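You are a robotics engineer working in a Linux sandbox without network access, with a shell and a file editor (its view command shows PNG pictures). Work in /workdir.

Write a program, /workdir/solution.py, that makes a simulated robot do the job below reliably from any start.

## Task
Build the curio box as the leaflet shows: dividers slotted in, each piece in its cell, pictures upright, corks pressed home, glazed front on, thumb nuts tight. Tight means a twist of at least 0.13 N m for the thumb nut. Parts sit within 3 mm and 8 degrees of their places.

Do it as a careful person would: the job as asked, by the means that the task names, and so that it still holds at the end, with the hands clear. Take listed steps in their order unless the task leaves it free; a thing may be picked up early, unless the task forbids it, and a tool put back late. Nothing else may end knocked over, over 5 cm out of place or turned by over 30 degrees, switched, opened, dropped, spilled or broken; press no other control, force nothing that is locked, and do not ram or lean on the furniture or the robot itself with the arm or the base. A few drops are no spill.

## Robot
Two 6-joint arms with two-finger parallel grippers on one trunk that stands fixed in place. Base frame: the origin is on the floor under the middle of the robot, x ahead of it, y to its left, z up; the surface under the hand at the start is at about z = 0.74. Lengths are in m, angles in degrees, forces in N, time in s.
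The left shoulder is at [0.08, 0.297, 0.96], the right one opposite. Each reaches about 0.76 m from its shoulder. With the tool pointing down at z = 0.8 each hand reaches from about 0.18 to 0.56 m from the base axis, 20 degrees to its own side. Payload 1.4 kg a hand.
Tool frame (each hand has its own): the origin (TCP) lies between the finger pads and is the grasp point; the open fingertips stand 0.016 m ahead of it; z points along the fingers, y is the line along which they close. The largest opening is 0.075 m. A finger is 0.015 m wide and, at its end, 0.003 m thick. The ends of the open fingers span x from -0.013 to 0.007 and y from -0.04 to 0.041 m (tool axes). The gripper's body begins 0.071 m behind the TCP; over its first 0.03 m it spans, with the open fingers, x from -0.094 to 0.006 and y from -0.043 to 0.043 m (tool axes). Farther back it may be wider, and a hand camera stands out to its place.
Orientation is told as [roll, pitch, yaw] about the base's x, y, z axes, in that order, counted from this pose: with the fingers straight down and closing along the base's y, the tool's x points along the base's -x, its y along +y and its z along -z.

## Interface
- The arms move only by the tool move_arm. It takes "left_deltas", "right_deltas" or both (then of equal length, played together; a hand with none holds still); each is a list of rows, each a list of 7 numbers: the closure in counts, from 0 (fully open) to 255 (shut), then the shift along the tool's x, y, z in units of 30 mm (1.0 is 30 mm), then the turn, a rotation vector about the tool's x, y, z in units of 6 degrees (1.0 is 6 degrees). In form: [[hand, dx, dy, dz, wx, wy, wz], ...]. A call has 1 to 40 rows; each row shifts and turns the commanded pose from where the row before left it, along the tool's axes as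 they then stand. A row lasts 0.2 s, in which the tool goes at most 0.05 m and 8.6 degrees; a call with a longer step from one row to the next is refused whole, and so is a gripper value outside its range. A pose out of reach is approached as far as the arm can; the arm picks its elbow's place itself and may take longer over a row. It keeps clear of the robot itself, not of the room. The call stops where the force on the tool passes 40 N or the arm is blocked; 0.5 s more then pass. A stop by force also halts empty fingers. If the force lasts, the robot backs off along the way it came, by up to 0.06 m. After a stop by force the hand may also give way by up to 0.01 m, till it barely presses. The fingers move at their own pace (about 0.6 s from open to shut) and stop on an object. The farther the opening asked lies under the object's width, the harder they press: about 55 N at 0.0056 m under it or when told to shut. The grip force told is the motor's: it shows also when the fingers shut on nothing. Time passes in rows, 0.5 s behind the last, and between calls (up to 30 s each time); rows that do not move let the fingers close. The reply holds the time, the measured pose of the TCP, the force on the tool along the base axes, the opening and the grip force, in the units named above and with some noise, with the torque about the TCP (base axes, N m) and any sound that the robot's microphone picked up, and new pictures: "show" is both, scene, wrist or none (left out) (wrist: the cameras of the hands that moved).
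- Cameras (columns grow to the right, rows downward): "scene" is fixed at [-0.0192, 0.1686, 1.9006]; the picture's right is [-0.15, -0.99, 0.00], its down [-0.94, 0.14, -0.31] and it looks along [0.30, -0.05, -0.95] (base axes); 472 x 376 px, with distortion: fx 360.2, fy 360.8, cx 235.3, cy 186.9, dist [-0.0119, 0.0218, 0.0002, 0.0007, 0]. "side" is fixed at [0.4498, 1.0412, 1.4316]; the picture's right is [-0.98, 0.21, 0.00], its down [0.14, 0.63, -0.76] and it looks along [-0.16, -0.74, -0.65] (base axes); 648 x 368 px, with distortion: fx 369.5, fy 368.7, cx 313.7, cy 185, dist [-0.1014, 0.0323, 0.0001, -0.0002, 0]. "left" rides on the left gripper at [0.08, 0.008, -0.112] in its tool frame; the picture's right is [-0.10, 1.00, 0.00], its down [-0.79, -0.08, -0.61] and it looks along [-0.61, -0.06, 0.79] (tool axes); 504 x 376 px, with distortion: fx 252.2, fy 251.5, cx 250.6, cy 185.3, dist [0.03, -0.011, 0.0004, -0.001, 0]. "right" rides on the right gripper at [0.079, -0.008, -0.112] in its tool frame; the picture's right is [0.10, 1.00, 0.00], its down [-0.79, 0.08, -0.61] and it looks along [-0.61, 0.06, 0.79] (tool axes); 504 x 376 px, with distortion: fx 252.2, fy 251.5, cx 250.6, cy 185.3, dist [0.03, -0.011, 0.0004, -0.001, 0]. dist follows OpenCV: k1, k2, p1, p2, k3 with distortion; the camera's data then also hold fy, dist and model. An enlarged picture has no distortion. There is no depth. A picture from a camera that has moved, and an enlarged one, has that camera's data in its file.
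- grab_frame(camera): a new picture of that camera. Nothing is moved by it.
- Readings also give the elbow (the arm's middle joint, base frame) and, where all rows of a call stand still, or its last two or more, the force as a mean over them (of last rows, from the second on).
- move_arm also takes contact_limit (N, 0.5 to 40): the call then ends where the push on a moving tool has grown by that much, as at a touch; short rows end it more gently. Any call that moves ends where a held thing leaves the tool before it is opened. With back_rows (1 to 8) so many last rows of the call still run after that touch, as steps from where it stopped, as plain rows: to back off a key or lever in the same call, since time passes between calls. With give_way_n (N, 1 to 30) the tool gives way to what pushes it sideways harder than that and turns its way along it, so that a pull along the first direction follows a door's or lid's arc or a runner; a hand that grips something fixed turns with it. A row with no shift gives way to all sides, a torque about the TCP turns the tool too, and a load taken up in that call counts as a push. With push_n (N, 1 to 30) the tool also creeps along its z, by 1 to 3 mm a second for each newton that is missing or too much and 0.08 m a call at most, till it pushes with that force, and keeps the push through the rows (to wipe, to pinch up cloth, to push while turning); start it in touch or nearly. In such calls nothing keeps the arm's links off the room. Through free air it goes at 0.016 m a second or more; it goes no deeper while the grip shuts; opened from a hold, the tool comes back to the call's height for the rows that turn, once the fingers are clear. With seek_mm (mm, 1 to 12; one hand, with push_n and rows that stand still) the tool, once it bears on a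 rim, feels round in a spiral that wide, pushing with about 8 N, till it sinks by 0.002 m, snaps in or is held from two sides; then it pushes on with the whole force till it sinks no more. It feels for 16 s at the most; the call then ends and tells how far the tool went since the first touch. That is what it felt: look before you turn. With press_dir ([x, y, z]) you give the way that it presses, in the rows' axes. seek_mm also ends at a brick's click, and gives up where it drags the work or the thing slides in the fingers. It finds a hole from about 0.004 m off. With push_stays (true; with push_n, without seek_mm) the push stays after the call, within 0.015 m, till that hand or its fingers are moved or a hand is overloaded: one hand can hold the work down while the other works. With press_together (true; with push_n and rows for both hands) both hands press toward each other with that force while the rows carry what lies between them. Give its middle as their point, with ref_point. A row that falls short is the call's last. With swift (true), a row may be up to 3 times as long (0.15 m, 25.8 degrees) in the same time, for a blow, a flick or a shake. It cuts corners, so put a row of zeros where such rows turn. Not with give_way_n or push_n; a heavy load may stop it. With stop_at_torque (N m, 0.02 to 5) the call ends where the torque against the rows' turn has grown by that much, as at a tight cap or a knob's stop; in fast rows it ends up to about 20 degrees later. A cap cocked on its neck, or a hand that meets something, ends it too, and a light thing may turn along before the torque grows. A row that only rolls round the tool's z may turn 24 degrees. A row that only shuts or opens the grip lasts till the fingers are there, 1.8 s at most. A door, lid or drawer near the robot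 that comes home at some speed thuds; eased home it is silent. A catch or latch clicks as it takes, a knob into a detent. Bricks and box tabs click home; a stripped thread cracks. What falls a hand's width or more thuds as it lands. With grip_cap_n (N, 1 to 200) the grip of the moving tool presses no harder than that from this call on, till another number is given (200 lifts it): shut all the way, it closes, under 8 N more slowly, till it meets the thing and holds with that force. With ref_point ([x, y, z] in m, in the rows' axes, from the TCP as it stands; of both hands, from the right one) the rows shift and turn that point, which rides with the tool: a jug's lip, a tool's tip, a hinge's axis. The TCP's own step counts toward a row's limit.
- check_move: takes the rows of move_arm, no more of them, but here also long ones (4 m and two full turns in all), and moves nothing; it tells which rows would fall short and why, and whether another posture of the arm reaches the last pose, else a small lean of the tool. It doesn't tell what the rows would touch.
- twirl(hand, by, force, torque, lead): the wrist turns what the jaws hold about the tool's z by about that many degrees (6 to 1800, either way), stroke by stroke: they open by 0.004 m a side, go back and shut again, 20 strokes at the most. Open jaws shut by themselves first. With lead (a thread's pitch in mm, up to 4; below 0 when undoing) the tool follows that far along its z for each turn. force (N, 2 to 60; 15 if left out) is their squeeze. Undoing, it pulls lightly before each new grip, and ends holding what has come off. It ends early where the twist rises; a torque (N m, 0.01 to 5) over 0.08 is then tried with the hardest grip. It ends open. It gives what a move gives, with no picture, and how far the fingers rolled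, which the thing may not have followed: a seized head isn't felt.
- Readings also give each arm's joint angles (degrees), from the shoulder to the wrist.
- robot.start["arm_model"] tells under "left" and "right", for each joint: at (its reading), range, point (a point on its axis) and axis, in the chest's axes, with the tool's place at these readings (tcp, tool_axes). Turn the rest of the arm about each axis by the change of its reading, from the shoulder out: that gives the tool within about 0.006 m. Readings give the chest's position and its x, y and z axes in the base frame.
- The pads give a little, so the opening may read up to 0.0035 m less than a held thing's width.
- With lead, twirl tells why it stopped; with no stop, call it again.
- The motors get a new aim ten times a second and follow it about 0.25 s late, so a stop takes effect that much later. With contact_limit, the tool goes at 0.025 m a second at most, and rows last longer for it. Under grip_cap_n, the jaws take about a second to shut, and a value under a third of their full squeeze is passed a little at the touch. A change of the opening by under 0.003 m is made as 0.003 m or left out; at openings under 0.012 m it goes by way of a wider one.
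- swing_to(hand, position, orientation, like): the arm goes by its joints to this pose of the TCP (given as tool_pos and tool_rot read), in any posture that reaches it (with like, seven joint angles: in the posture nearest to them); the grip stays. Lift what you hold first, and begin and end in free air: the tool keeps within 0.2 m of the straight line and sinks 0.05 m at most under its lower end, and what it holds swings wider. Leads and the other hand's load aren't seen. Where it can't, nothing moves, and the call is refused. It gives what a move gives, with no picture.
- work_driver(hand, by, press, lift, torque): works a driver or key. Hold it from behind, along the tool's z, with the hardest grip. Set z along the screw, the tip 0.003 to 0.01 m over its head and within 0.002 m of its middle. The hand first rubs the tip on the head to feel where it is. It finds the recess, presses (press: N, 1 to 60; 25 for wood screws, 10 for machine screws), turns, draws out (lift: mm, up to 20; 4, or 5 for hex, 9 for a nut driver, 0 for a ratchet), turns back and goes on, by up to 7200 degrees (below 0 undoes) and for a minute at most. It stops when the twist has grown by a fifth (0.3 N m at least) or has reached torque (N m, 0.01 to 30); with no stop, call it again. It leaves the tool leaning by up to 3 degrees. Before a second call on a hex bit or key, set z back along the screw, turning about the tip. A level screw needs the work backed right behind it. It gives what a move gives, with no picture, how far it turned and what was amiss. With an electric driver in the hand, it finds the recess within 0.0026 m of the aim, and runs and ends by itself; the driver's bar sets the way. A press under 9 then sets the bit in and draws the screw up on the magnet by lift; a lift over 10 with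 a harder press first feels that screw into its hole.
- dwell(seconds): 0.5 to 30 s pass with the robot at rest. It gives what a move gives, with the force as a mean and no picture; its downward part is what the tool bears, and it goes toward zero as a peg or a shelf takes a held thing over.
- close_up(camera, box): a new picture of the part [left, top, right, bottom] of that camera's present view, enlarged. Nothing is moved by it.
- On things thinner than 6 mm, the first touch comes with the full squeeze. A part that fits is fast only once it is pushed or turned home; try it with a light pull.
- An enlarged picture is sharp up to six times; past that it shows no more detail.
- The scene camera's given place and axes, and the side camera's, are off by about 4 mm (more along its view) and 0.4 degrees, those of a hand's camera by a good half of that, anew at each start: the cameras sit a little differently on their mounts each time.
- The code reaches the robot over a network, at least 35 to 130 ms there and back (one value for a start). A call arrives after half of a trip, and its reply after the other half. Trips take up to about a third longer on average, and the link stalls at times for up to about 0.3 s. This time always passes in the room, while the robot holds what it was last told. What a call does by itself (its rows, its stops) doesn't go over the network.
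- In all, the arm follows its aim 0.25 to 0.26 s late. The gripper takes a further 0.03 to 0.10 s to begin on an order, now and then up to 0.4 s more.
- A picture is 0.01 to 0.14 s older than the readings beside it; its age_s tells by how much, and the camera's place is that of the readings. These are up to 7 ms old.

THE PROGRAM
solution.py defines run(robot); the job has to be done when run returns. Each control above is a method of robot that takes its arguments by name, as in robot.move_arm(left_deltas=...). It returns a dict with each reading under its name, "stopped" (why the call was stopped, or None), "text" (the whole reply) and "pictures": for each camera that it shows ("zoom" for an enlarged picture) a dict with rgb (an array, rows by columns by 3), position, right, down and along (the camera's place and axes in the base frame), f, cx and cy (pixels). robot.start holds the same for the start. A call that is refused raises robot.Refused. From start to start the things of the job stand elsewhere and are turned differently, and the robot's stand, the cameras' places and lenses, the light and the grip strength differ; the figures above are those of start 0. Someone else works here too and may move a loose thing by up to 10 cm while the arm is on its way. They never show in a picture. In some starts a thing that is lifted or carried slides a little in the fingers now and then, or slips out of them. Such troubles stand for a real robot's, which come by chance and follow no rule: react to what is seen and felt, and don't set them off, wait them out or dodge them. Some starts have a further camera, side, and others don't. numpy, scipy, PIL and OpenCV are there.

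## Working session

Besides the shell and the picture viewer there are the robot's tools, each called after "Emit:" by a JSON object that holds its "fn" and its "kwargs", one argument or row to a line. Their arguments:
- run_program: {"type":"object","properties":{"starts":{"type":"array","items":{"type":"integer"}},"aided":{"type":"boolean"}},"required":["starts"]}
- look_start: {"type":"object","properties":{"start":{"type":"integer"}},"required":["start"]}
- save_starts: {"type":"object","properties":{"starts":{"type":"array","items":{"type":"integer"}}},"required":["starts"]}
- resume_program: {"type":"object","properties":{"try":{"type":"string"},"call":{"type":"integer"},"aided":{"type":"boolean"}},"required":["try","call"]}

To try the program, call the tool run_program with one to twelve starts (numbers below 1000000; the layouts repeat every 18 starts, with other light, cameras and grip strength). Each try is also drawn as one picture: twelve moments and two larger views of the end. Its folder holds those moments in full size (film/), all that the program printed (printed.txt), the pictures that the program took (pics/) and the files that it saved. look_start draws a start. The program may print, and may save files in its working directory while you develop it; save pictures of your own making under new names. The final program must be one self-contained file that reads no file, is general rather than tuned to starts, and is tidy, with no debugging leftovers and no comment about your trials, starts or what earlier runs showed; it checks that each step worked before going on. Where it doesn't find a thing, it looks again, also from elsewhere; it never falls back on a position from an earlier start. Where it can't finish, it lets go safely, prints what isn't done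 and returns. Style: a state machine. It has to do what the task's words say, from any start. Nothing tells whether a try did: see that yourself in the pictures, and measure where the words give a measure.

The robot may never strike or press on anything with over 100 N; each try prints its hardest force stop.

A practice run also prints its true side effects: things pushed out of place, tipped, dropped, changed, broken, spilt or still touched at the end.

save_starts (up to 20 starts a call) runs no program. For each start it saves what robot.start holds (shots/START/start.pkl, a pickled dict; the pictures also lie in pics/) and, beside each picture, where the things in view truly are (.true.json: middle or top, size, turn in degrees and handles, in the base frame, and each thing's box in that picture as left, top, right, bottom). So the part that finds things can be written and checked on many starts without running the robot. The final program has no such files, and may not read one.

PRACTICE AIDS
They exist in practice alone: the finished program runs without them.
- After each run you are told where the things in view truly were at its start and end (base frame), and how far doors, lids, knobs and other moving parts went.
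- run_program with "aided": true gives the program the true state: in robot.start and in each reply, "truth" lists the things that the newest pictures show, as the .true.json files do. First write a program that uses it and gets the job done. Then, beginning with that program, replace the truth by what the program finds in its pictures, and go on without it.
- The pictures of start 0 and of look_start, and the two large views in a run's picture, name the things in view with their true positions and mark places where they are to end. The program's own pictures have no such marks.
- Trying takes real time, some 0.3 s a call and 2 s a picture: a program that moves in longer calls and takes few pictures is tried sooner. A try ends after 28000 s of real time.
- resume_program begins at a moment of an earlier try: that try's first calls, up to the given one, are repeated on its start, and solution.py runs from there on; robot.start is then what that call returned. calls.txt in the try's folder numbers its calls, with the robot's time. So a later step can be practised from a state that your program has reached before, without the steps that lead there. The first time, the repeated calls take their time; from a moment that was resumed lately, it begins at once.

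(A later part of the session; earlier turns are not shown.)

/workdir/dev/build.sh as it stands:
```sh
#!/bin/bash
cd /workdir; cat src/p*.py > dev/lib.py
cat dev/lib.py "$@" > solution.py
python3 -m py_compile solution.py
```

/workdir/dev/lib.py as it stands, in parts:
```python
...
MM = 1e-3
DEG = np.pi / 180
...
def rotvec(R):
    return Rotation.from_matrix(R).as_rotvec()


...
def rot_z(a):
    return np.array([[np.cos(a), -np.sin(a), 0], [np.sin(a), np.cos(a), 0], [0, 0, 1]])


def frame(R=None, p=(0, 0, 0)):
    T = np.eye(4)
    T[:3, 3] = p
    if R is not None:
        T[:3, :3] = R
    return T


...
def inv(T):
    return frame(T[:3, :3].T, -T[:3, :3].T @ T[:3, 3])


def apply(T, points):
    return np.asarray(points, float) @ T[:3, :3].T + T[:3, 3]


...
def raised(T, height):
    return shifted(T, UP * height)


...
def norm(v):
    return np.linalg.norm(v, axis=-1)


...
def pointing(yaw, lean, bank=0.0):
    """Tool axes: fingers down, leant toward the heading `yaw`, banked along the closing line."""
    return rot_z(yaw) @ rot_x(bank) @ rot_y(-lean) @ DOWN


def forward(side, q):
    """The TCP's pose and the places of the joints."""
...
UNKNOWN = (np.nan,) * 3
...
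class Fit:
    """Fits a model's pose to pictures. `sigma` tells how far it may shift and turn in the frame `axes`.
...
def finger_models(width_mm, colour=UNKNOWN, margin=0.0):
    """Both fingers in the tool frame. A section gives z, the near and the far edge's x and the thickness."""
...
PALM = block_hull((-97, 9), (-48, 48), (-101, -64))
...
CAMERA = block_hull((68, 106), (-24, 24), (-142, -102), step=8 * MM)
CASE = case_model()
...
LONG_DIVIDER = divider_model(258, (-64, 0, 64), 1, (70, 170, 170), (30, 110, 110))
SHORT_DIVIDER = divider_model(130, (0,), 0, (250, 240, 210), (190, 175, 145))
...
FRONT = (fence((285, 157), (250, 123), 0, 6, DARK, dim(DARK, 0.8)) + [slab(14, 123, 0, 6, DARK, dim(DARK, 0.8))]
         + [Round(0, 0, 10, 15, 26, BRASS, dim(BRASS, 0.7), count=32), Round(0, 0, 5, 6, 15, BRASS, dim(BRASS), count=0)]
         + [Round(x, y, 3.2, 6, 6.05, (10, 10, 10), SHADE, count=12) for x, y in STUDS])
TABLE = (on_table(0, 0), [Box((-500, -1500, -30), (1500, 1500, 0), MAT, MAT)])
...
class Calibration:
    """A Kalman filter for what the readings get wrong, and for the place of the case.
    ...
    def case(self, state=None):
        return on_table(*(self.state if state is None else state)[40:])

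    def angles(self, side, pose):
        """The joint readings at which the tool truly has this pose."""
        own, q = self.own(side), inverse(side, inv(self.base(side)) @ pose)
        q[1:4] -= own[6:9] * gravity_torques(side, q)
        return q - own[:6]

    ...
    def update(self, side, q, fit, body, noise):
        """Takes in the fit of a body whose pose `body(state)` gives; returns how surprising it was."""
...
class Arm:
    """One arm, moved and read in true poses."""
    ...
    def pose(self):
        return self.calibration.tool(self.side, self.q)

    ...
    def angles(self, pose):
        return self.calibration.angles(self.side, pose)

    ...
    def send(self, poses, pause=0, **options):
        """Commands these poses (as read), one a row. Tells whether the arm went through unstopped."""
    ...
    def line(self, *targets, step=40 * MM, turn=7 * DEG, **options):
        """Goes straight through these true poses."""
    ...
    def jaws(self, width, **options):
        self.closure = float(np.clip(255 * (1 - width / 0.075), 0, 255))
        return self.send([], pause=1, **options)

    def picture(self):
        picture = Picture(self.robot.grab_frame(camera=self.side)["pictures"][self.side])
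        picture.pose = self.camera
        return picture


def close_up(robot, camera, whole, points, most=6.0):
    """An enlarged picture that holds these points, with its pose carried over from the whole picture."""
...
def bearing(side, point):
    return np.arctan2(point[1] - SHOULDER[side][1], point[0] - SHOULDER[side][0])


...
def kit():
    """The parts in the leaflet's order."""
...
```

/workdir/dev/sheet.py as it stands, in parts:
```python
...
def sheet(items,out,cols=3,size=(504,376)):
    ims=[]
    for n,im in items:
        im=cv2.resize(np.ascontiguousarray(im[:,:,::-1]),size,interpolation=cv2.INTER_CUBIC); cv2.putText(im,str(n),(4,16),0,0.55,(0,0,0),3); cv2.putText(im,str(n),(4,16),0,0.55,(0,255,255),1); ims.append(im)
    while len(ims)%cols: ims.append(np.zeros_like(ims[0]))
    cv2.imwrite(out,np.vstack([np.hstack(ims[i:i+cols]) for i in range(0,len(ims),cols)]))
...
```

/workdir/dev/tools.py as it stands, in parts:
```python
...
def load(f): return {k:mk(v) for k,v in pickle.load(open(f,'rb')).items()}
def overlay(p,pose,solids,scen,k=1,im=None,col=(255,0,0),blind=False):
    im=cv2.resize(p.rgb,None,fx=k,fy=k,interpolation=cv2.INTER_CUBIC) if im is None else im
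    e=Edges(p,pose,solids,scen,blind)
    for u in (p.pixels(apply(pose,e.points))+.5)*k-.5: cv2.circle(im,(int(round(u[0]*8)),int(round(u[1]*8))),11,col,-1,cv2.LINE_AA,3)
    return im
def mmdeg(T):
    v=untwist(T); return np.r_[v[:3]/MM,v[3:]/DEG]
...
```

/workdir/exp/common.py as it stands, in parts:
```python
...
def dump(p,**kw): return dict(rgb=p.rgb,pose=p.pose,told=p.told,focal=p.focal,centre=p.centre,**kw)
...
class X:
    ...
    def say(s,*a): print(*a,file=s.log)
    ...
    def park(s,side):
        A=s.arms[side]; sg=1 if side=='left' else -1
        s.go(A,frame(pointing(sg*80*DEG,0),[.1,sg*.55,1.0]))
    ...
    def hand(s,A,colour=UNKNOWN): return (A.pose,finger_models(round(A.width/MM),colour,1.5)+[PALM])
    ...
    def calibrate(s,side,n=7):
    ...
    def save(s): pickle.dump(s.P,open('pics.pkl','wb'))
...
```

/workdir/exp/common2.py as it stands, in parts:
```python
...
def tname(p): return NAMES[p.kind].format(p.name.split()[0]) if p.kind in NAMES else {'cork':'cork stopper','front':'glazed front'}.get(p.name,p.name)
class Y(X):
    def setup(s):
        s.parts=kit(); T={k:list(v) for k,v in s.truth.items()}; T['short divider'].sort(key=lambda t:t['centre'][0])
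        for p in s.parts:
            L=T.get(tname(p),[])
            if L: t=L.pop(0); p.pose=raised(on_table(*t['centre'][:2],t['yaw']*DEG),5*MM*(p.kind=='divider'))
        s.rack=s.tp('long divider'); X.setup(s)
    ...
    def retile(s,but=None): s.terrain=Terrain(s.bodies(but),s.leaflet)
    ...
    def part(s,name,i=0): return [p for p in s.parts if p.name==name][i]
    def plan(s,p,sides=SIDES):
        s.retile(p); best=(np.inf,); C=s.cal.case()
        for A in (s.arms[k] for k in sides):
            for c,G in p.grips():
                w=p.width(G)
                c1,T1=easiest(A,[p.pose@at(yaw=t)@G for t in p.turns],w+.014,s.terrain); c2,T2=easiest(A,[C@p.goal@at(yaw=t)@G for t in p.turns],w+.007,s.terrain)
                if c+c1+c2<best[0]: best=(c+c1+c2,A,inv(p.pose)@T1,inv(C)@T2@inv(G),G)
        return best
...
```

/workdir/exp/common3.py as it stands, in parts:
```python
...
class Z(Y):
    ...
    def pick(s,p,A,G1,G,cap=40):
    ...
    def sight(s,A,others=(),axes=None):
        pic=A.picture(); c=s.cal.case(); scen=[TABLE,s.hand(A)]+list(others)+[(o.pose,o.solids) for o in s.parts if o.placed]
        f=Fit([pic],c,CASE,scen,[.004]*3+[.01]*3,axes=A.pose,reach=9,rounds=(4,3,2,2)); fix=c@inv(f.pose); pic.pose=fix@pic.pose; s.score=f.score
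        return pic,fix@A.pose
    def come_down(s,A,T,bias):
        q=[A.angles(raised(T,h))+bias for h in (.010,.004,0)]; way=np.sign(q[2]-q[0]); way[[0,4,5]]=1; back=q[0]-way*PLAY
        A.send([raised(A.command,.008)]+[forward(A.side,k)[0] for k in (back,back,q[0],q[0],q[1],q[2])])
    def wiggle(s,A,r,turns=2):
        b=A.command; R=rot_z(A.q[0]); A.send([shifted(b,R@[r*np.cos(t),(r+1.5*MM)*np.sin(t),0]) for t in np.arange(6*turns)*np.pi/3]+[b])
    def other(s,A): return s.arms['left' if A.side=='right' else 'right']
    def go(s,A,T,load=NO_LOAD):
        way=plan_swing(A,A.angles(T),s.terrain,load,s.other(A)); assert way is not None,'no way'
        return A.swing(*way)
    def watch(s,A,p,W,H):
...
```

```bash
cd /workdir; cat runs/021_start11/log.txt | cut -c1-170
```

```text
right off [-0.1  0.1  0.4  1.1 -0.7 -2.7] sag [ 1.9  3.1 53.4] base [ 7.1 -0.4  1.3] [-0.7 -0.6] mount [ 0.7 -0.4 -0.1] [ 0.   0.1 -0. ]
left off [-0.1 -0.1  0.3  1.  -0.7  0.9] sag [ 1.2  4.3 49.2] base [ 6.2 -2.1  1.3] [ 0.  -0.1] mount [1.7 1.6 1.5] [-0.1  0.1  0.1]
long divider q [ 50.3  52.9  73.5  26.9 -18.3 -31.7] G [-5.5  0.  38.9] 29.99999999999999
long divider hover 0.76 74 [-0.1 -1.3  0.   0.  -0.   0. ]
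shut [-0.2 -0.4 -0.5] c [-0.6 -0.5 -2.8] F [-1.1  0.3 -1. ] w 2.3 59.7 
watch (np.int64(-45), 48, 0.29, np.float64(0.9076923076923077), np.float64(0.6361039652734413))
hover [ 4.1  0.3 31.9] [ 2.4 28.4] bank 0.4 h [ 0.7  0.4 -2.3  0.3 -0.1] 0.82 F [-5.9 -6.6 -0.8]
 up [ 0.3 -3.3  6.4] [-3.8 14. ] bank -0.3 h [-0.2  0.1  0.  -0.  -0. ] 0.81 F [-2.3 -2.8  0.7]
 up [-1.6 -1.5  3.8] [-1.5 11.6] bank -0.3 h [-0.3  0.   0.  -0.  -0.1] 0.71 F [-0.2 -0.6  1.3]
 up [-1.6 -0.8  2.9] [-0.2 10.9] bank -0.2 h [-0.6  0.1 -0.1 -0.1 -0.1] 0.65 F [0.1 0.4 0.2]
 up [-0.7  0.5  2.4] [0.7 9.6] bank -0.1 h [-0.6 -0.1 -0.1 -0.  -0.1] 0.74 F [-0.4 -0.1  1.1]
 up [-0.5 -0.2  2.3] [0.5 9.3] bank 0.2 h [-0.6 -0.2 -0.1 -0.  -0.1] 0.73 F [0.4 0.8 0.1]
 down [-1.7 -0.7 -3.9] [0.1 3.6] bank 0.1 h [-0.8 -0.  -0.2 -0.  -0.2] 0.83 F [ 0.  -0.6  0. ]
 level [-1.3 -0.  -7.4] [ 0.5 -4.2] bank -0.4 h [-1.  -0.1 -0.3 -0.1 -0.2] 0.85 F [-1.3 -1.6  0.6]
 push [ -1.2   0.4 -17.3] [ -0.  -17.4] bank -0.4 h [-1.   0.1 -0.7  0.1 -0.2] 0.86 F [1.3 0.8 1.8]
 push [ -0.9   0.7 -28.7] [  0.2 -30.9] bank -0.2 h [-1.   0.1 -0.8  0.2 -0.2] 0.75 F [1.7 0.2 0.1]
 push [ -2.   -0.2 -33.7] [ -0.5 -34.1] bank -0.4 h [-1.1  0.  -0.8  0.2 -0.3] 0.81 F [0.4 0.2 4. ]
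 push [ -2.1  -0.2 -33.7] [ -0.5 -34. ] bank -0.4 h [-1.2  0.1 -0.8  0.2 -0.3] 0.81 F [0.1 0.4 3.2]
 wig [ -2.4  -0.7 -33.8] [ -0.3 -33.7] bank -0.4 h [-1.5 -0.  -0.7  0.4 -0.4] 0.77 F [1.6 0.  3. ]
 push [ -2.5  -0.8 -33.9] [ -0.2 -33.6] bank -0.5 h [-1.6 -0.  -0.7  0.4 -0.4] 0.80 F [0.2 1.1 3.4]
 wig [ -2.5  -1.7 -34.5] [ -0.2 -33.5] bank -0.4 h [-1.4 -0.5 -0.5  0.4 -0.6] 0.85 F [-1.1 -0.3  2.4]
 push [ -2.5  -2.  -34.7] [ -0.2 -33.5] bank -0.3 h [-1.3 -0.7 -0.5  0.4 -0.7] 0.85 F [ 0.1 -0.3  4.9]
 wig [ -2.4  -2.1 -34.8] [ -0.4 -33.6] bank -0.3 h [-1.2 -1.  -0.4  0.6 -0.7] 0.85 F [-1.7 -2.6  3.2]
 push [ -2.4  -2.3 -35. ] [ -0.4 -33.6] bank -0.3 h [-1.2 -1.1 -0.3  0.6 -0.8] 0.86 F [-3.3 -4.1  4.4]
 wig [ -2.4  -2.3 -35.1] [ -0.5 -33.6] bank -0.4 h [-1.2 -1.3 -0.3  0.8 -0.8] 0.86 F [-0.4 -1.6  3.2]
 push [ -2.4  -2.4 -35.2] [ -0.6 -33.6] bank -0.4 h [-1.1 -1.5 -0.3  0.8 -0.8] 0.86 F [-2.3 -3.3  2.9]
 wig [ -2.5  -2.4 -35.3] [ -0.6 -33.6] bank -0.3 h [-1.1 -1.6 -0.2  0.8 -0.8] 0.86 F [-1.7 -3.2  2.9]
[([0.384, 0.13, 0.764], 0, [0.746, 0.781])]
short divider q [68.2 66.8 50.9 38.4 43.9 63.5] G [-24.4   0.   37.2] 48.0
short divider hover 0.90 80 [-0.1 -0.1  0.2  0.   0.  -0.2]
shut [-0.2 -0.3  1.3] c [-2.5 -0.7 -2.2] F [0.  0.6 1. ] w 2.1 60.2 
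watch (np.int64(-75), 48, 0.29, np.float64(0.9393939393939394), np.float64(0.9487791265842886))
hover [ 2.6 -1.8 31.1] [-0.5 29.4] bank -0.3 h [-2.6 -0.1 -3.1  0.6 -0. ] 0.88 F [-0.1  0.   1.4]
 up [-2.   0.1  8.2] [ 1.1 17.2] bank 0.4 h [ 0.1  0.5 -2.3 -0.9  0. ] 0.32 F [-0.1 -0.9 -0.1]
 up [-0.8 -0.4  3.7] [-0.9  9. ] bank -0.1 h [-0.7  1.3 -3.5  0.1  0. ] 0.22 F [ 0.2 -0.2  0.6]
 up [-1.8  0.2  3.9] [ 0.2 11.3] bank 0.3 h [-0.8  1.7 -3.6  0.1  0. ] 0.27 F [0.4 2.1 0.6]
 down [-0.8  1.  -3.4] [1.3 4.2] bank 0.4 h [-1.   1.7 -2.9 -0.   0. ] 0.18 F [-3.4 -8.8  0.9]
 level [ 1.   0.7 -5.9] [ 0.9 -4.4] bank 0.2 h [-0.7  2.1 -1.5 -0.4  0. ] 0.19 F [-2.5 -8.6 -0.6]
 push [  1.2   1.7 -13.4] [  1.6 -12.6] bank 0.2 h [-0.5  2.1 -2.8 -0.1  0. ] 0.23 F [0.1 1.1 1. ]
 push [  1.2   2.2 -23.7] [  1.2 -22.7] bank 0.0 h [ 0.9  1.8 -3.5  0.1  0. ] 0.26 F [0.2 2.8 1. ]
 push [  1.3   2.3 -32.3] [  1.9 -30.7] bank -0.1 h [ 1.4  1.8 -4.  -0.3  0. ] 0.19 F [0.2 1.1 3.1]
 push [  1.2   2.3 -32.3] [  2.3 -30.6] bank -0.1 h [ 1.5  1.8 -4.2 -0.4  0. ] 0.18 F [-0.5 -0.4  3.2]
 wig [  1.    2.1 -32.3] [  1.9 -30.8] bank -0.4 h [ 1.3  1.8 -3.9 -0.1  0. ] 0.20 F [-1.6 -3.5  3.1]
 push [  1.    2.1 -32.3] [  2.5 -30.6] bank -0.3 h [ 1.5  1.8 -4.2 -0.2  0. ] 0.22 F [-2.3 -6.7  3.3]
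 wig [  0.8   2.1 -32.2] [  2.6 -30.7] bank -0.3 h [ 1.6  1.8 -4.3 -0.   0. ] 0.21 F [-1.9 -5.9  3.8]
 push [  1.    2.7 -32.1] [  2.5 -30.7] bank -0.3 h [ 1.1  1.8 -3.9  0.   0. ] 0.19 F [0.5 7.4 2.6]
 wig [  1.1   2.6 -32.1] [  2.6 -30.7] bank -0.2 h [ 1.2  1.8 -3.9  0.2  0. ] 0.20 F [ -3.4 -10.    4.3]
 push [  1.1   2.2 -32.2] [  2.8 -31.4] bank -0.1 h [ 1.7  1.8 -4.3  0.5  0. ] 0.20 F [-4.  -8.6  3.7]
 wig [  1.4   3.  -31.9] [  3.4 -31.4] bank -0.3 h [ 1.6  1.7 -4.6  0.7  0. ] 0.18 F [-1.5 -4.6  3. ]
 push [  1.2   2.  -32.2] [  2.9 -31.4] bank -0.2 h [ 1.7  1.8 -4.3  1.   0. ] 0.22 F [-0.4  1.4  4.9]
 wig [  1.4   2.9 -31.9] [  3.  -31.5] bank -0.6 h [ 1.5  1.7 -4.7  1.1  0. ] 0.20 F [-1.9 -3.3  3.8]
[([0.525, -0.154, 0.762], 0, [0.745, 0.78]), ([0.528, -0.314, 0.762], 0, [0.745, 0.78]), ([0.386, 0.194, 0.764], 0, [0.746, 0.781])]
short divider q [54.3 46.1 83.6 36.4 16.2 56.5] G [-36.3   0.   39.1] 19.999999999999993
short divider hover 0.94 66 [0.  0.5 0.1 0.  0.  0.2]
shut [ 0.1 -0.7 -0.6] c [-2.2  0.5 -2.9] F [-1.7 -0.5 -0.1] w 2.1 59.7 
watch (np.int64(-75), 48, 0.29, np.float64(0.9393939393939394), np.float64(0.9487791265842886))
hover [-1.2 -0.6 31.1] [-0.5 31. ] bank 0.3 h [ 0.  0.  0. -0. -0.] 0.00 F [-0.2 -1.5  1. ]
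 up [-3.5 -0.2  7.4] [-0.2 13.5] bank 0.5 h [-0.   0.1 -1.   0.4 -0. ] 0.91 F [1.6 1.8 1.2]
 up [-0.7  0.9  3.5] [ 1.5 10.8] bank 0.3 h [-0.1  0.8 -1.2  0.4 -0. ] 0.78 F [ 3.1  3.4 -0.3]
 up [-1.4  0.7  4. ] [ 0.4 11.2] bank 0.1 h [ 0.   1.  -1.2  0.4 -0. ] 0.80 F [ 1.4 -0.5  0.3]
 up [-1.2 -0.3  2.4] [-0.6  9.5] bank -0.0 h [ 0.1  0.9 -1.2  0.4 -0. ] 0.82 F [-0.4  0.6  1. ]
 down [-1.1  0.5 -3. ] [0.3 4.2] bank 0.1 h [ 0.1  0.9 -1.2  0.4 -0. ] 0.83 F [0.5 0.4 0.7]
 level [ 0.9  0.8 -5.9] [ 0.4 -4.9] bank -0.4 h [ 0.1  0.7 -1.2  0.4 -0. ] 0.83 F [-1.1 -2.3  0. ]
 push [  0.6   0.4 -16.8] [  0.9 -15.7] bank -0.3 h [ 0.1  0.6 -1.3  0.4 -0. ] 0.62 F [0.3 0.5 0.7]
 push [  0.8   0.3 -28.1] [  0.6 -27.1] bank -0.4 h [ 0.2  0.7 -1.3  0.5 -0. ] 0.93 F [ 0.4 -0.2  0. ]
 push [  0.7   0.3 -35.7] [  0.6 -34.8] bank -0.6 h [ 0.2  0.7 -1.5  0.5 -0. ] 0.97 F [-0.6 -0.4  4.3]
 push [  0.7   0.4 -35.8] [  0.5 -34.9] bank -0.8 h [ 0.2  0.8 -1.4  0.5 -0. ] 0.99 F [-0.3 -0.6  2.8]
 wig [  0.6   0.5 -35.8] [  0.6 -35.3] bank -0.4 h [ 0.3  0.8 -1.4  0.6 -0.1] 0.94 F [-1.  -1.4  2.5]
 push [  0.6   0.5 -35.8] [  0.5 -35.2] bank -0.4 h [ 0.3  0.8 -1.5  0.6 -0.1] 0.94 F [-1.  -0.8  3.6]
[([0.383, 0.066, 0.764], 0, [0.746, 0.781]), ([0.527, -0.314, 0.762], 0, [0.745, 0.78]), ([0.386, 0.194, 0.764], 0, [0.746, 0.781])]
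short divider q [58.5 59.3 58.3 49.7 17.  60.7] G [-36.3   0.   39.1] 19.999999999999993
short divider hover 0.85 53 [ 0.1  0.7  0.  -0.   0.  -0. ]
shut [-0.1 -0.4 -1.3] c [-1.3 -0.1  2.6] F [ 0.9 -0.4  0.3] w 2.1 59.9 
watch (np.int64(-75), 48, 0.29, np.float64(0.9545454545454546), np.float64(0.9487791265842886))
hover [ 0.2 -0.6 30.6] [-0.8 31. ] bank 0.1 h [ 0. -0.  0. -0. -0.] 0.00 F [ 2.5  4.3 -0.2]
 up [-4.5 -0.5  7.7] [-0.3 13.9] bank 0.4 h [-0.  -0.  -0.3  0.4 -0. ] 0.12 F [3.7 5.7 0.4]
 up [-0.   0.1  1.2] [0.6 9.5] bank -0.0 h [ 0.   0.1 -0.2  0.   0. ] 0.07 F [2.2 1.6 0.4]
 up [-0.8 -0.2  4.1] [-0.8  8.9] bank -0.2 h [-0.9  0.  -1.2  0.9  0. ] 0.11 F [-3.8 -5.6 -0.3]
 down [ 0.6 -1.8 -5.7] [-2.3  0.6] bank -0.6 h [-0.4  0.  -1.4  0.9  0. ] 0.08 F [2.  3.2 1.6]
 level [ 4.4 -0.1 -5.8] [ 0.1 -5.4] bank -0.2 h [-0.3  0.  -1.6  0.7  0. ] 0.15 F [-2.5 -3.3 -0.1]
 push [  2.9   0.6 -15.3] [  0.8 -11.8] bank -0.1 h [-0.1  0.6 -2.3 -0.9 -0. ] 0.70 F [ 0.  -0.2  0.6]
 push [  3.1   0.5 -23.8] [  0.4 -23.4] bank -0.7 h [-0.3  0.5 -2.3 -0.8 -0. ] 0.69 F [-0.4  0.4  0.3]
 push [  3.    0.8 -34.9] [  0.4 -34.1] bank -0.4 h [-0.2  0.6 -2.5 -0.7 -0. ] 0.92 F [ 3.3  4.2 -0.6]
 push [  3.    0.6 -35.7] [  0.2 -35. ] bank -0.6 h [-0.2  0.6 -2.5 -0.7 -0.1] 0.97 F [-1.3 -1.7  3. ]
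 wig [  3.1   0.6 -35.7] [  0.2 -35.5] bank -0.4 h [-0.   0.6 -2.5 -0.7 -0.1] 0.96 F [ 0.8 -0.2  2.6]
 push [  3.1   0.6 -35.7] [  0.1 -35.5] bank -0.5 h [-0.   0.7 -2.5 -0.7 -0.1] 0.97 F [-1.3 -0.4  3.6]
[([0.383, 0.066, 0.764], 0, [0.746, 0.781]), ([0.385, 0.13, 0.764], 0, [0.746, 0.781]), ([0.386, 0.194, 0.764], 0, [0.746, 0.781])]
```

View /workdir/runs/021_start11/film.png

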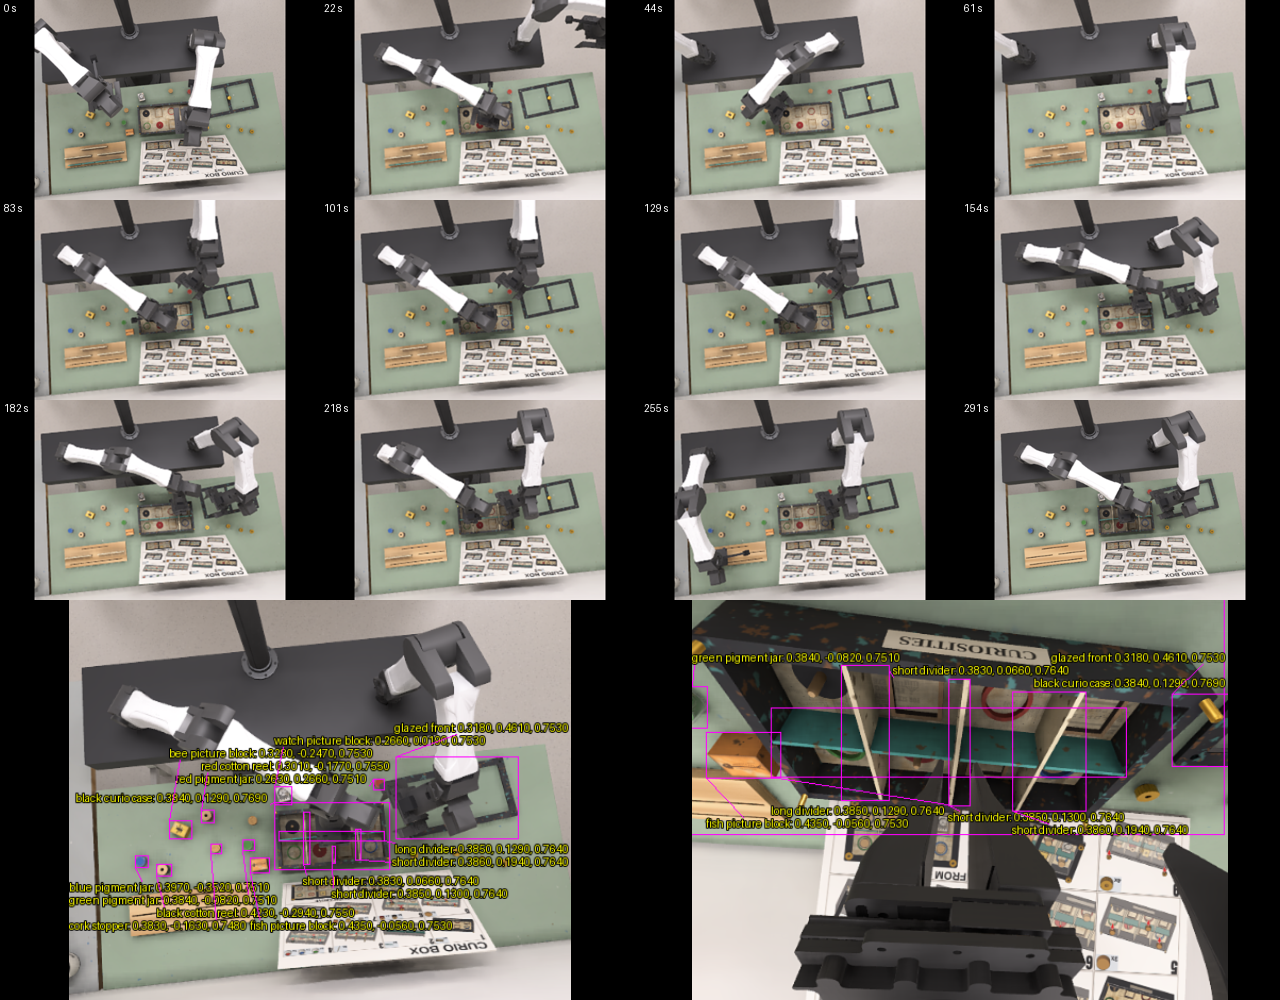

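```bash
cd /workdir/dev; cat sheet.py; cat > t29.py <<'EOF'
from tools import *
P=load('/workdir/runs/021_start11/pics.pkl'); print([k for k in P if 'cal' not in k])
ims=[]
for k in ['long divider_0a','long divider_0b','short divider_1a','short divider_1b','short divider_2a','short divider_2b','short divider_3a','short divider_3b','short divider_3bb']:
    p=P[k]; S=LONG_DIVIDER if 'long' in k else SHORT_DIVIDER
    ims.append(overlay(p,p.fit,S,[(p.tool,finger_models(2,UNKNOWN,1.5)+[PALM,CAMERA])],blind=True))
cv2.imwrite('/workdir/v/a.png',np.vstack([np.hstack(ims[i:i+3]) for i in (0,3,6)])[...,::-1])
EOF
python3 t29.py
```

```text
import pickle,cv2,numpy as np,sys
def sheet(items,out,cols=3,size=(504,376)):
    ims=[]
    for n,im in items:
        im=cv2.resize(np.ascontiguousarray(im[:,:,::-1]),size,interpolation=cv2.INTER_CUBIC); cv2.putText(im,str(n),(4,16),0,0.55,(0,0,0),3); cv2.putText(im,str(n),(4,16),0,0.55,(0,255,255),1); ims.append(im)
    while len(ims)%cols: ims.append(np.zeros_like(ims[0]))
    cv2.imwrite(out,np.vstack([np.hstack(ims[i:i+cols]) for i in range(0,len(ims),cols)]))
if __name__=='__main__':
    P=pickle.load(open(sys.argv[1],'rb')); ks=list(P)
    for i in range(0,len(ks),12): sheet([(k,P[k]['rgb']) for k in ks[i:i+12]],f'/workdir/v/s{i//12}.png')
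    print(len(ks))
['long divider_0a', 'long divider_0ab', 'long divider_0b', 'long divider_0bb', 'short divider_1a', 'short divider_1ab', 'short divider_1b', 'short divider_1bb', 'short divider_2a', 'short divider_2ab', 'short divider_2b', 'short divider_2bb', 'short divider_3a', 'short divider_3ab', 'short divider_3b', 'short divider_3bb']
```

View /workdir/v/a.png

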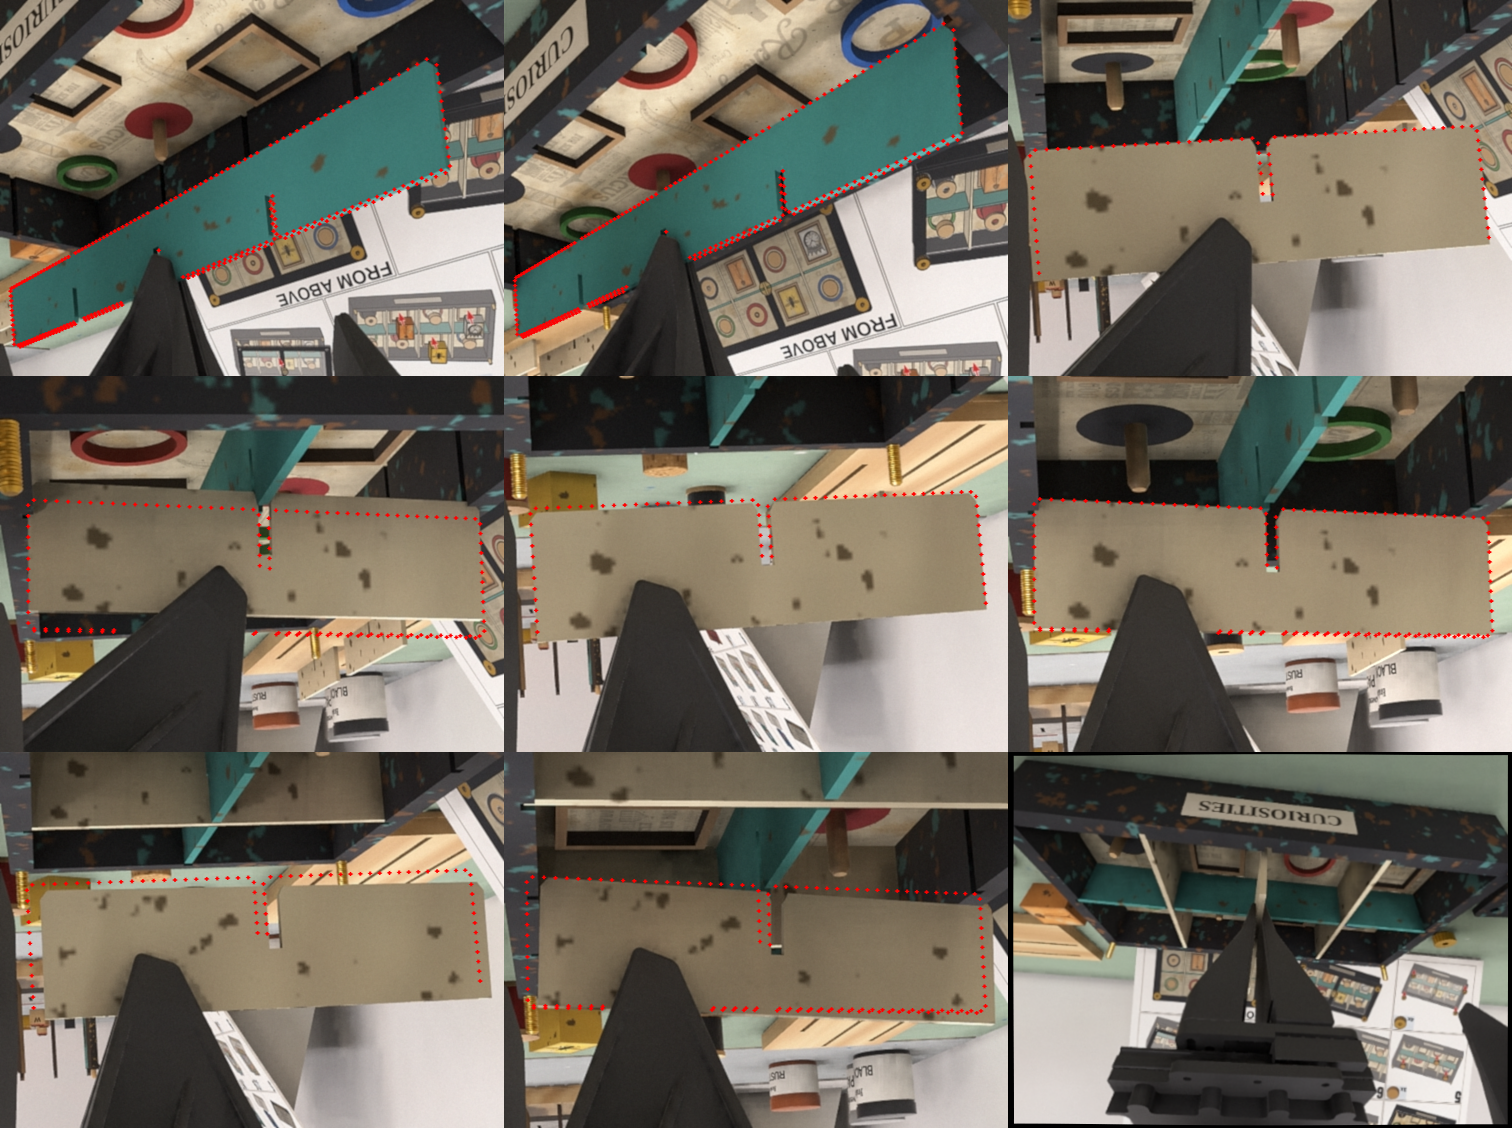

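```bash
cd /workdir; cat > exp/common4.py <<'EOF'

class Count:
    def __init__(s,r): s.r=r; s.n=0; s.start=r.start; s.Refused=r.Refused
    def __getattr__(s,k):
        f=getattr(s.r,k)
        def g(**kw): s.n+=1; return f(**kw)
        return g
def jacobian(side,q,point=(0,0,0)):
    T=forward(side,q)[0]@frame(None,point); D=[forward(side,q+1e-5*e)[0]@frame(None,point) for e in np.eye(6)]
    return np.array([np.r_[d[:3,3]-T[:3,3],rotvec(d[:3,:3]@T[:3,:3].T)] for d in D]).T/1e-5
class V(Z):
    def __init__(s,robot,name=None):
        robot=Count(robot)
        if name is None: Z.__init__(s,robot); s.setup(); return
        s.__dict__.update(pickle.load(open(f'/workdir/dev/ck_{name}.pkl','rb'))); robot.n=s.n
        s.robot=robot; s.P={}; s.log=open('log.txt','w',1); s.arms={}
        s.cal=Calibration(); s.cal.__dict__.update(s.calD); s.parts=kit()
        for p,(a,b) in zip(s.parts,s.partD): p.pose,p.placed=a,b
        for k,d in s.armD.items(): A=s.arms[k]=Arm.__new__(Arm); A.__dict__.update(d); A.robot=robot; A.calibration=s.cal
        s.retile()
    def ck(s,name,**kw):
        d=dict(n=s.robot.n,truth=s.truth,rack=s.rack,leaflet=s.leaflet,calD=s.cal.__dict__,partD=[(p.pose,p.placed) for p in s.parts],
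               armD={k:{a:b for a,b in A.__dict__.items() if a not in('robot','calibration','reply')} for k,A in s.arms.items()},**kw)
        pickle.dump(d,open(f'/workdir/dev/ck_{name}.pkl','wb')); s.say('CK',name,s.robot.n)
    def tr(s,side,*names): return [(t['centre'],t['tilt'],t['yaw'],t['foot_top_z']) for t in s.robot.grab_frame(camera=side).get('truth',[]) if any(n in t['name'] for n in names)]
    def snd(s,A):
        t=A.reply['text']; return t[t.find('sound'):][:70].split('\n')[0] if 'sound' in t else ''
    def seat(x,p,A,held,goal,down=True):
        depth=p.entry-goal[2,3]; H=inv(held); c=x.cal.case(); W=c@goal; R=rot_z(bearing(A.side,W[:3,3]))
        x.go(A,raised(W,max(.065,depth+.04))@H,apply(held,p.points)); A.line(raised(W,depth+.012)@H)
        def where():
            _,tool=x.sight(A,[(A.pose@held,p.bulk)]); P=tool@held
            return tool,np.r_[(P[:3,3]-W[:3,3])@R/MM,rotvec(P[:3,:3]@W[:3,:3].T)@R/DEG]
        bias=np.zeros(6); T=raised(W,depth+.003)@H; out=[]
        for j in range(7):
            x.come_down(A,T,bias); tool,w=where(); out.append(w[:3]-[0,0,depth/MM+3]); bias+=(A.angles(T)-A.angles(tool))*(1 if j==0 else .5)
            if norm(w[:2])<.5 and abs(out[-1][2])<2: break
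        x.say(*out,f'{x.score:.2f}')
        if down:
            b=A.command; A.send([raised(b,-.003),raised(b,-.005),raised(b,-.008)]); x.wiggle(A,.002); x.say('in',where()[1])
            b=A.command; A.send([raised(b,-depth*k/4) for k in (1,2,3,4)]); x.wiggle(A,.002,1); x.say('final',where()[1],A.force)
            A.jaws(A.width+.008); A.line(raised(A.pose,.07)); p.pose=x.cal.case()@goal; p.placed=True
        return where,bias
EOF
cat > exp/e12.py <<'EOF'
def run(robot):
    x=V(robot)
    try:
        x.park('left'); x.park('right'); x.calibrate('left'); x.park('left'); x.calibrate('right')
        for name in ('green jar','cork'):
            p=x.part(name,2 if name=='cork' else 0)
            if name=='cork': p.pose,x.part('cork',1).pose=x.part('cork',1).pose,None
            _,A,G1,goal,G=x.plan(p,['right']); held=x.pick(p,A,G1,G); x.seat(p,A,held,goal); x.say(x.tr('right',tname(p)))
        x.ck('cork')
        A.jaws(0,grip_cap_n=200); c=x.cal.case(); W=c@p.goal; R=pointing(bearing('right',W[:3,3]),15*DEG); tip=np.array([.005,0,.016]); T=frame(R,apply(W,[0,0,.0185])-R@tip)
        A.line(raised(T,.02)); bias=np.zeros(6)
        for j in range(2): x.come_down(A,raised(T,.004),bias); bias+=A.angles(raised(T,.004))-A.angles(x.sight(A)[1])
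        q0=A.angles(T)+bias; J=jacobian('right',q0,tip); K=np.array([80,80,80,40,10,10.])
        for F in (0,4,8,12,16,20,24,28,32):
            q=q0+J[:3].T@[0,0,-F]/K; ok=A.send([forward('right',q)[0]],pause=2); tool=x.sight(A)[1]
            x.say(F,'F',A.force,'dq',(q-A.q)/DEG,'tau',J[:3].T@A.force,'tip',apply(inv(W)@tool,tip)/MM,x.snd(A),A.reply['stopped'],[t for t in x.tr('right','cork') if abs(t[0][1]-W[1,3])<.02])
            if not ok: break
        x.say(A.reply['text']); x.P['press']=dump(close_up(robot,'right',A.picture(),apply(W,p.points*2)))
        A.line(raised(T,.06)); A.jaws(.05); x.say(x.tr('right','cork','case','green')); x.P['pressed']=dump(close_up(robot,'right',A.picture(),apply(W,p.points*2))); x.park('right'); x.robot.n+=2; x.ck('front')
    finally: x.save()
EOF
cat > dev/b.sh <<'EOF'
#!/bin/bash
cd /workdir; dev/build.sh exp/common.py exp/common2.py exp/common3.py exp/common4.py exp/$1.py
EOF
chmod +x dev/b.sh; dev/b.sh e12
```

```text
(no output)
```

Emit:
{"fn": "run_program", "kwargs": {
  "starts": [11],
  "aided": true
}}

```text
start 11: the program ran to its end; ended at 157 s after 140 calls; force stops 0; side effects: none; picture: runs/022_start11/film.png
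truly, at the start (base frame, m): black curio case middle [0.384, 0.129, 0.769], turned -91.0 degrees; long divider middle [0.561, -0.233, 0.762], turned -89.0 degrees; short divider middle [0.526, -0.154, 0.762], turned -89.0 degrees; short divider middle [0.528, -0.314, 0.762], turned -89.0 degrees; short divider middle [0.493, -0.234, 0.762], turned -89.0 degrees; red pigment jar middle [0.263, 0.266, 0.751], turned -52.0 degrees; blue pigment jar middle [0.397, -0.352, 0.751], turned 60.0 degrees; green pigment jar middle [0.384, -0.082, 0.751], turned -3.0 degrees; red cotton reel middle [0.301, -0.177, 0.755], turned -61.0 degrees; black cotton reel middle [0.423, -0.294, 0.755], turned 72.0 degrees; fish picture block middle [0.435, -0.056, 0.753], turned -177.0 degrees; bee picture block middle [0.328, -0.247, 0.753], turned 150.0 degrees; watch picture block middle [0.266, 0.019, 0.753], turned -80.0 degrees; glazed front middle [0.318, 0.461, 0.753], turned -84.0 degrees; cork stopper middle [0.249, 0.17, 0.748], turned 129.0 degrees; cork stopper middle [0.383, -0.163, 0.748], turned -6.0 degrees
truly, at the end (base frame, m): black curio case middle [0.384, 0.129, 0.769], turned -91.0 degrees; long divider middle [0.561, -0.233, 0.762], turned -89.0 degrees; short divider middle [0.526, -0.154, 0.762], turned -89.0 degrees; short divider middle [0.528, -0.314, 0.762], turned -89.0 degrees; short divider middle [0.493, -0.234, 0.762], turned -89.0 degrees; red pigment jar middle [0.263, 0.266, 0.751], turned -52.0 degrees; blue pigment jar middle [0.397, -0.352, 0.751], turned 60.0 degrees; green pigment jar middle [0.415, 0.033, 0.758], turned 45.0 degrees; red cotton reel middle [0.301, -0.177, 0.755], turned -61.0 degrees; black cotton reel middle [0.423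, -0.294, 0.755], turned 72.0 degrees; fish picture block middle [0.435, -0.056, 0.753], turned -177.0 degrees; bee picture block middle [0.328, -0.247, 0.753], turned 150.0 degrees; watch picture block middle [0.266, 0.019, 0.753], turned -80.0 degrees; glazed front middle [0.318, 0.461, 0.753], turned -84.0 degrees; cork stopper middle [0.249, 0.17, 0.748], turned 129.0 degrees; cork stopper middle [0.415, 0.033, 0.772], turned 14.0 degrees
```

```bash
cd /workdir; cat runs/022_start11/log.txt | cut -c1-260 | tail -42; tail -3 runs/022_start11/calls.txt | cut -c1-150
```

```text
hover 0.85 80 [-0.1  0.1  0.2  0.   0.  -0. ] y -4.03
shut [ 0.2 -2.1 -0.2] c [-1.3  0.8 -1.2] F [-3.9  0.4  1.3] w 21.7 35.6 
shut 0.81 54 [ 0.6  0.3 -0.7 -0.  -0.1  0. ] y 0.34
held 0.67 51 [ 0.1 -0.2  0.1  0.1 -0.  -0. ] y 0.1
[ 2.1 -1.1  4.5] [ 0.3 -0.6  0.9] [ 0.8  0.2 -0.3] [-0.2 -0.6 -0. ] [ 0.5  0.3 -0.2] [-0.5  0.8 -0.5] [-0.1 -0.  -0.2] 0.76
in [ 0.6  0.6  0.8 -0.1 -0.2 -0.1]
final [ 1.5  0.6  0.7 -0.2 -0.5 -0.1] [2.7 2.4 1.8]
[([0.249, 0.17, 0.748], 0, 129.0, [0.74, 0.756]), ([0.415, 0.033, 0.773], 0, 14.0, [0.765, 0.781])]
CK cork 99
0 F [-0.4 -0.1  0.5] dq [ 0.1  0.3  0.4 -0.4  0.1  0.1] tau [ 0.1 -0.2 -0.   0.1 -0.   0. ] tip [ 0.2 -0.  18.8]  None [([0.415, 0.033, 0.773], 0, 14.0, [0.765, 0.781])]
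4 F [1.  0.5 5.7] dq [0.1 1.6 1.  0.1 0.2 0.1] tau [-0.2 -2.9 -1.9 -0.4  0.1 -0. ] tip [ 0.1  0.1 18.5]  None [([0.415, 0.034, 0.773], 0, 14.0, [0.765, 0.781])]
8 F [-2.2 -4.7  7.8] dq [0.  2.8 1.7 0.2 0.1 0.1] tau [-0.9 -2.8 -0.4  1.   0.3 -0.1] tip [ 0.1  0.2 18.4]  None [([0.415, 0.034, 0.773], 0, 14.0, [0.764, 0.781])]
12 F [-0.3  0.  13.2] dq [ 0.   4.1  2.4  0.5  0.1 -0. ] tau [ 0.1 -6.2 -3.4 -0.3 -0.1  0. ] tip [-0.   0.2 18.1]  None [([0.415, 0.034, 0.772], 1, 14.0, [0.764, 0.781])]
16 F [-0.2  0.8 16.1] dq [-0.1  5.3  3.   0.9  0.1 -0. ] tau [ 0.3 -7.6 -4.4 -0.5 -0.2  0. ] tip [ 0.4  0.  17. ]  None [([0.415, 0.033, 0.771], 1, 14.0, [0.763, 0.779])]
20 F [ 0.6  0.5 19.9] dq [-0.1  6.7  3.5  1.3 -0.  -0. ] tau [-0.  -9.5 -5.5 -0.7 -0.   0. ] tip [ 0.3  0.1 16.9]  None [([0.415, 0.033, 0.771], 0, 14.0, [0.763, 0.779])]
24 F [-1.1 -1.7 23.6] dq [-0.1  7.7  4.5  1.2  0.   0. ] tau [ -0.2 -10.7  -5.6  -0.1   0.   -0. ] tip [ 0.3  0.2 16.8]  None [([0.415, 0.033, 0.771], 0, 14.0, [0.763, 0.779])]
28 F [-0.7 -1.3 27.4] dq [-0.1  9.   4.9  1.4 -0.  -0.1] tau [ -0.2 -12.6  -6.8  -0.4   0.   -0. ] tip [-0.5 -5.2 14.4]  None [([0.415, 0.033, 0.771], 0, 14.0, [0.763, 0.779])]
32 F [-2.6 -1.4 29.9] dq [-0.2  9.5  5.9  1.3  0.   0. ] tau [  0.4 -13.5  -6.9  -0.1  -0.2   0. ] tip [ 3.4 -6.6  2. ]  None [([0.415, 0.033, 0.771], 0, 14.0, [0.763, 0.779])]
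time: 147.4
left_tool_pos: [0.0982, 0.5595, 0.9982]
left_tool_rot: [-0.5, -1.4, 81.1]
left_ft_force: [0.4, 0.0, -0.5]
left_mean force: [-0.19, -0.08, -0.23]
left_wrist_torque: [0.04, 0.01, 0.0]
left_width: 0.075
left_finger_force: 0.1
left_joint angles: [-81.8, 6.2, 0.0, 93.6, 78.7, 89.5, -0.7]
left_elbow: [0.0669, 0.3481, 1.2219]
right_tool_pos: [0.4059, 0.04, 0.7874]
right_tool_rot: [0.3, -15.5, 40.8]
right_ft_force: [-2.6, -1.4, 29.9]
right_mean force: [-0.07, 0.52, 30.21]
right_wrist_torque: [-0.06, 0.05, 0.0]
right_width: 0.0
right_finger_force: 46.1
right_joint angles: [44.4, 52.0, 0.0, 73.1, 39.4, 90.7, 3.5]
right_elbow: [0.2231, -0.14, 1.123]
right joints allow a turn about the tool's z of: [120.0, -120.0]
chest position: [-0.0006, -0.0001, 0.9601]
chest axes: [[1.0, 0.0, 0.0004], [0.0, 1.0, 0.0], [-0.0004, 0.0, 1.0]]
[([0.384, 0.129, 0.769], 0, -91.0, [0.74, 0.797]), ([0.415, 0.033, 0.758], 0, 45.0, [0.746, 0.769]), ([0.249, 0.17, 0.748], 0, 129.0, [0.74, 0.756]), ([0.415, 0.033, 0.772], 0, 14.0, [0.764, 0.78])]
CK front 140
138 151.1 s grab_frame
139 151.2 s close_up
140 156.9 s move_arm
```

```bash
cd /workdir/dev; cat > t30.py <<'EOF'
from tools import *
P=load(f'/workdir/runs/{sys.argv[1]}/pics.pkl'); ks=[k for k in P if any(k.startswith(a) for a in sys.argv[2:])]
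sheet([(k,P[k].rgb) for k in ks],'/workdir/v/a.png',cols=min(3,len(ks))); print(ks)
EOF
python3 t30.py 022_start11 press
```

```text
['press', 'pressed']
```

View /workdir/v/a.png

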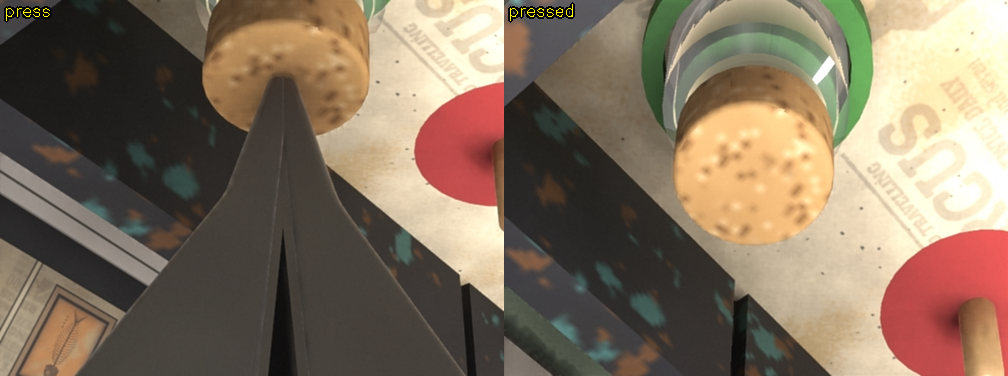

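```bash
cd /workdir; cat > exp/e13.py <<'EOF'
def run(robot):
    x=V(robot,'front')
    try:
        p=x.part('front'); p.bulk=FRONT; _,A,G1,goal,G=x.plan(p,['left']); x.say('q',A.angles(x.cal.case()@goal@G)/DEG,'G',G[:3,3]/MM,np.arccos(-G[2,2])/DEG)
        held=x.pick(p,A,G1,G,cap=200); depth=p.entry-goal[2,3]; c=x.cal.case(); W=c@goal
        pic=A.picture(); f=Fit([pic],A.pose@held,p.solids,[TABLE,x.hand(A)],[.002,.001,.002,.01,.03,.01],axes=A.pose,reach=8); x.P['lift']=dump(pic,tool=A.pose,fit=f.pose,w=A.width)
        x.say('lift',f.score,f.count,mmdeg(inv(A.pose)@f.pose@inv(held)),x.tr('left','front')); held=inv(A.pose)@f.pose; h0=held
        cam=x.watch(A,p,W,inv(held)); x.go(A,raised(W,.05)@inv(held),apply(held,p.points)); B=x.other(A); n=0
        def where(tag):
            nonlocal held
            pic,tool=x.sight(A,[(A.pose@held,p.bulk)]); side=B.picture(); side.pose=cam; P=tool@held
            z=close_up(x.robot,B.side,side,apply(P,p.points*1.05))
            scen=[TABLE,(c,CASE),(tool,finger_models(round(A.width/MM),UNKNOWN,1.5)+[PALM,CAMERA]),(cam@inv(B.camera)@B.pose,x.hand(B)[1])]
            f=Fit([z,pic],P,p.solids,scen,[.002,.001,.002,.01,.03,.01],axes=tool,reach=8,rounds=(5,4,3,2,2))
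            x.P[tag]=dump(z,tool=tool,fit=f.pose,w=A.width); x.P[tag+'b']=dump(pic,tool=tool,fit=f.pose,w=A.width); held=inv(tool)@f.pose
            e=mmdeg(inv(W)@f.pose); x.say(tag,e,f'{x.score:.2f} {f.score:.2f}',f.count,'h',mmdeg(held@inv(h0)),'F',A.force,x.tr(B.side,'front')); return tool,e
        where('hover'); bias=np.zeros(6); A.line(raised(W,depth+.012)@inv(held))
        for j in range(8):
            T=raised(W,depth+.004)@inv(held); x.come_down(A,T,bias); tool,e=where(f'up{j}'); bias+=(A.angles(T)-A.angles(tool))*(1 if j==0 else .5)
            if norm(e[:2])<.5 and abs(e[5])<.15 and abs(e[2]-depth/MM-4)<2 and norm(e[3:5])<.7: break
        b=A.command; A.send([raised(b,-.003),raised(b,-.006),raised(b,-.009)]); where('down'); x.wiggle(A,.002); where('wig')
        b=A.command; A.send([raised(b,-depth*k/4) for k in (1,2,3,4)]); where('push'); x.wiggle(A,.002); where('wig2')
        A.jaws(A.width+.015); A.line(raised(A.pose,.06)); p.pose=W; p.placed=True; x.retile(); x.say(x.tr('left','front','case'))
        x.park('right'); x.robot.n+=0; x.ck('nuts')
    finally: x.save()
EOF
dev/b.sh e13
```

```text
(no output)
```

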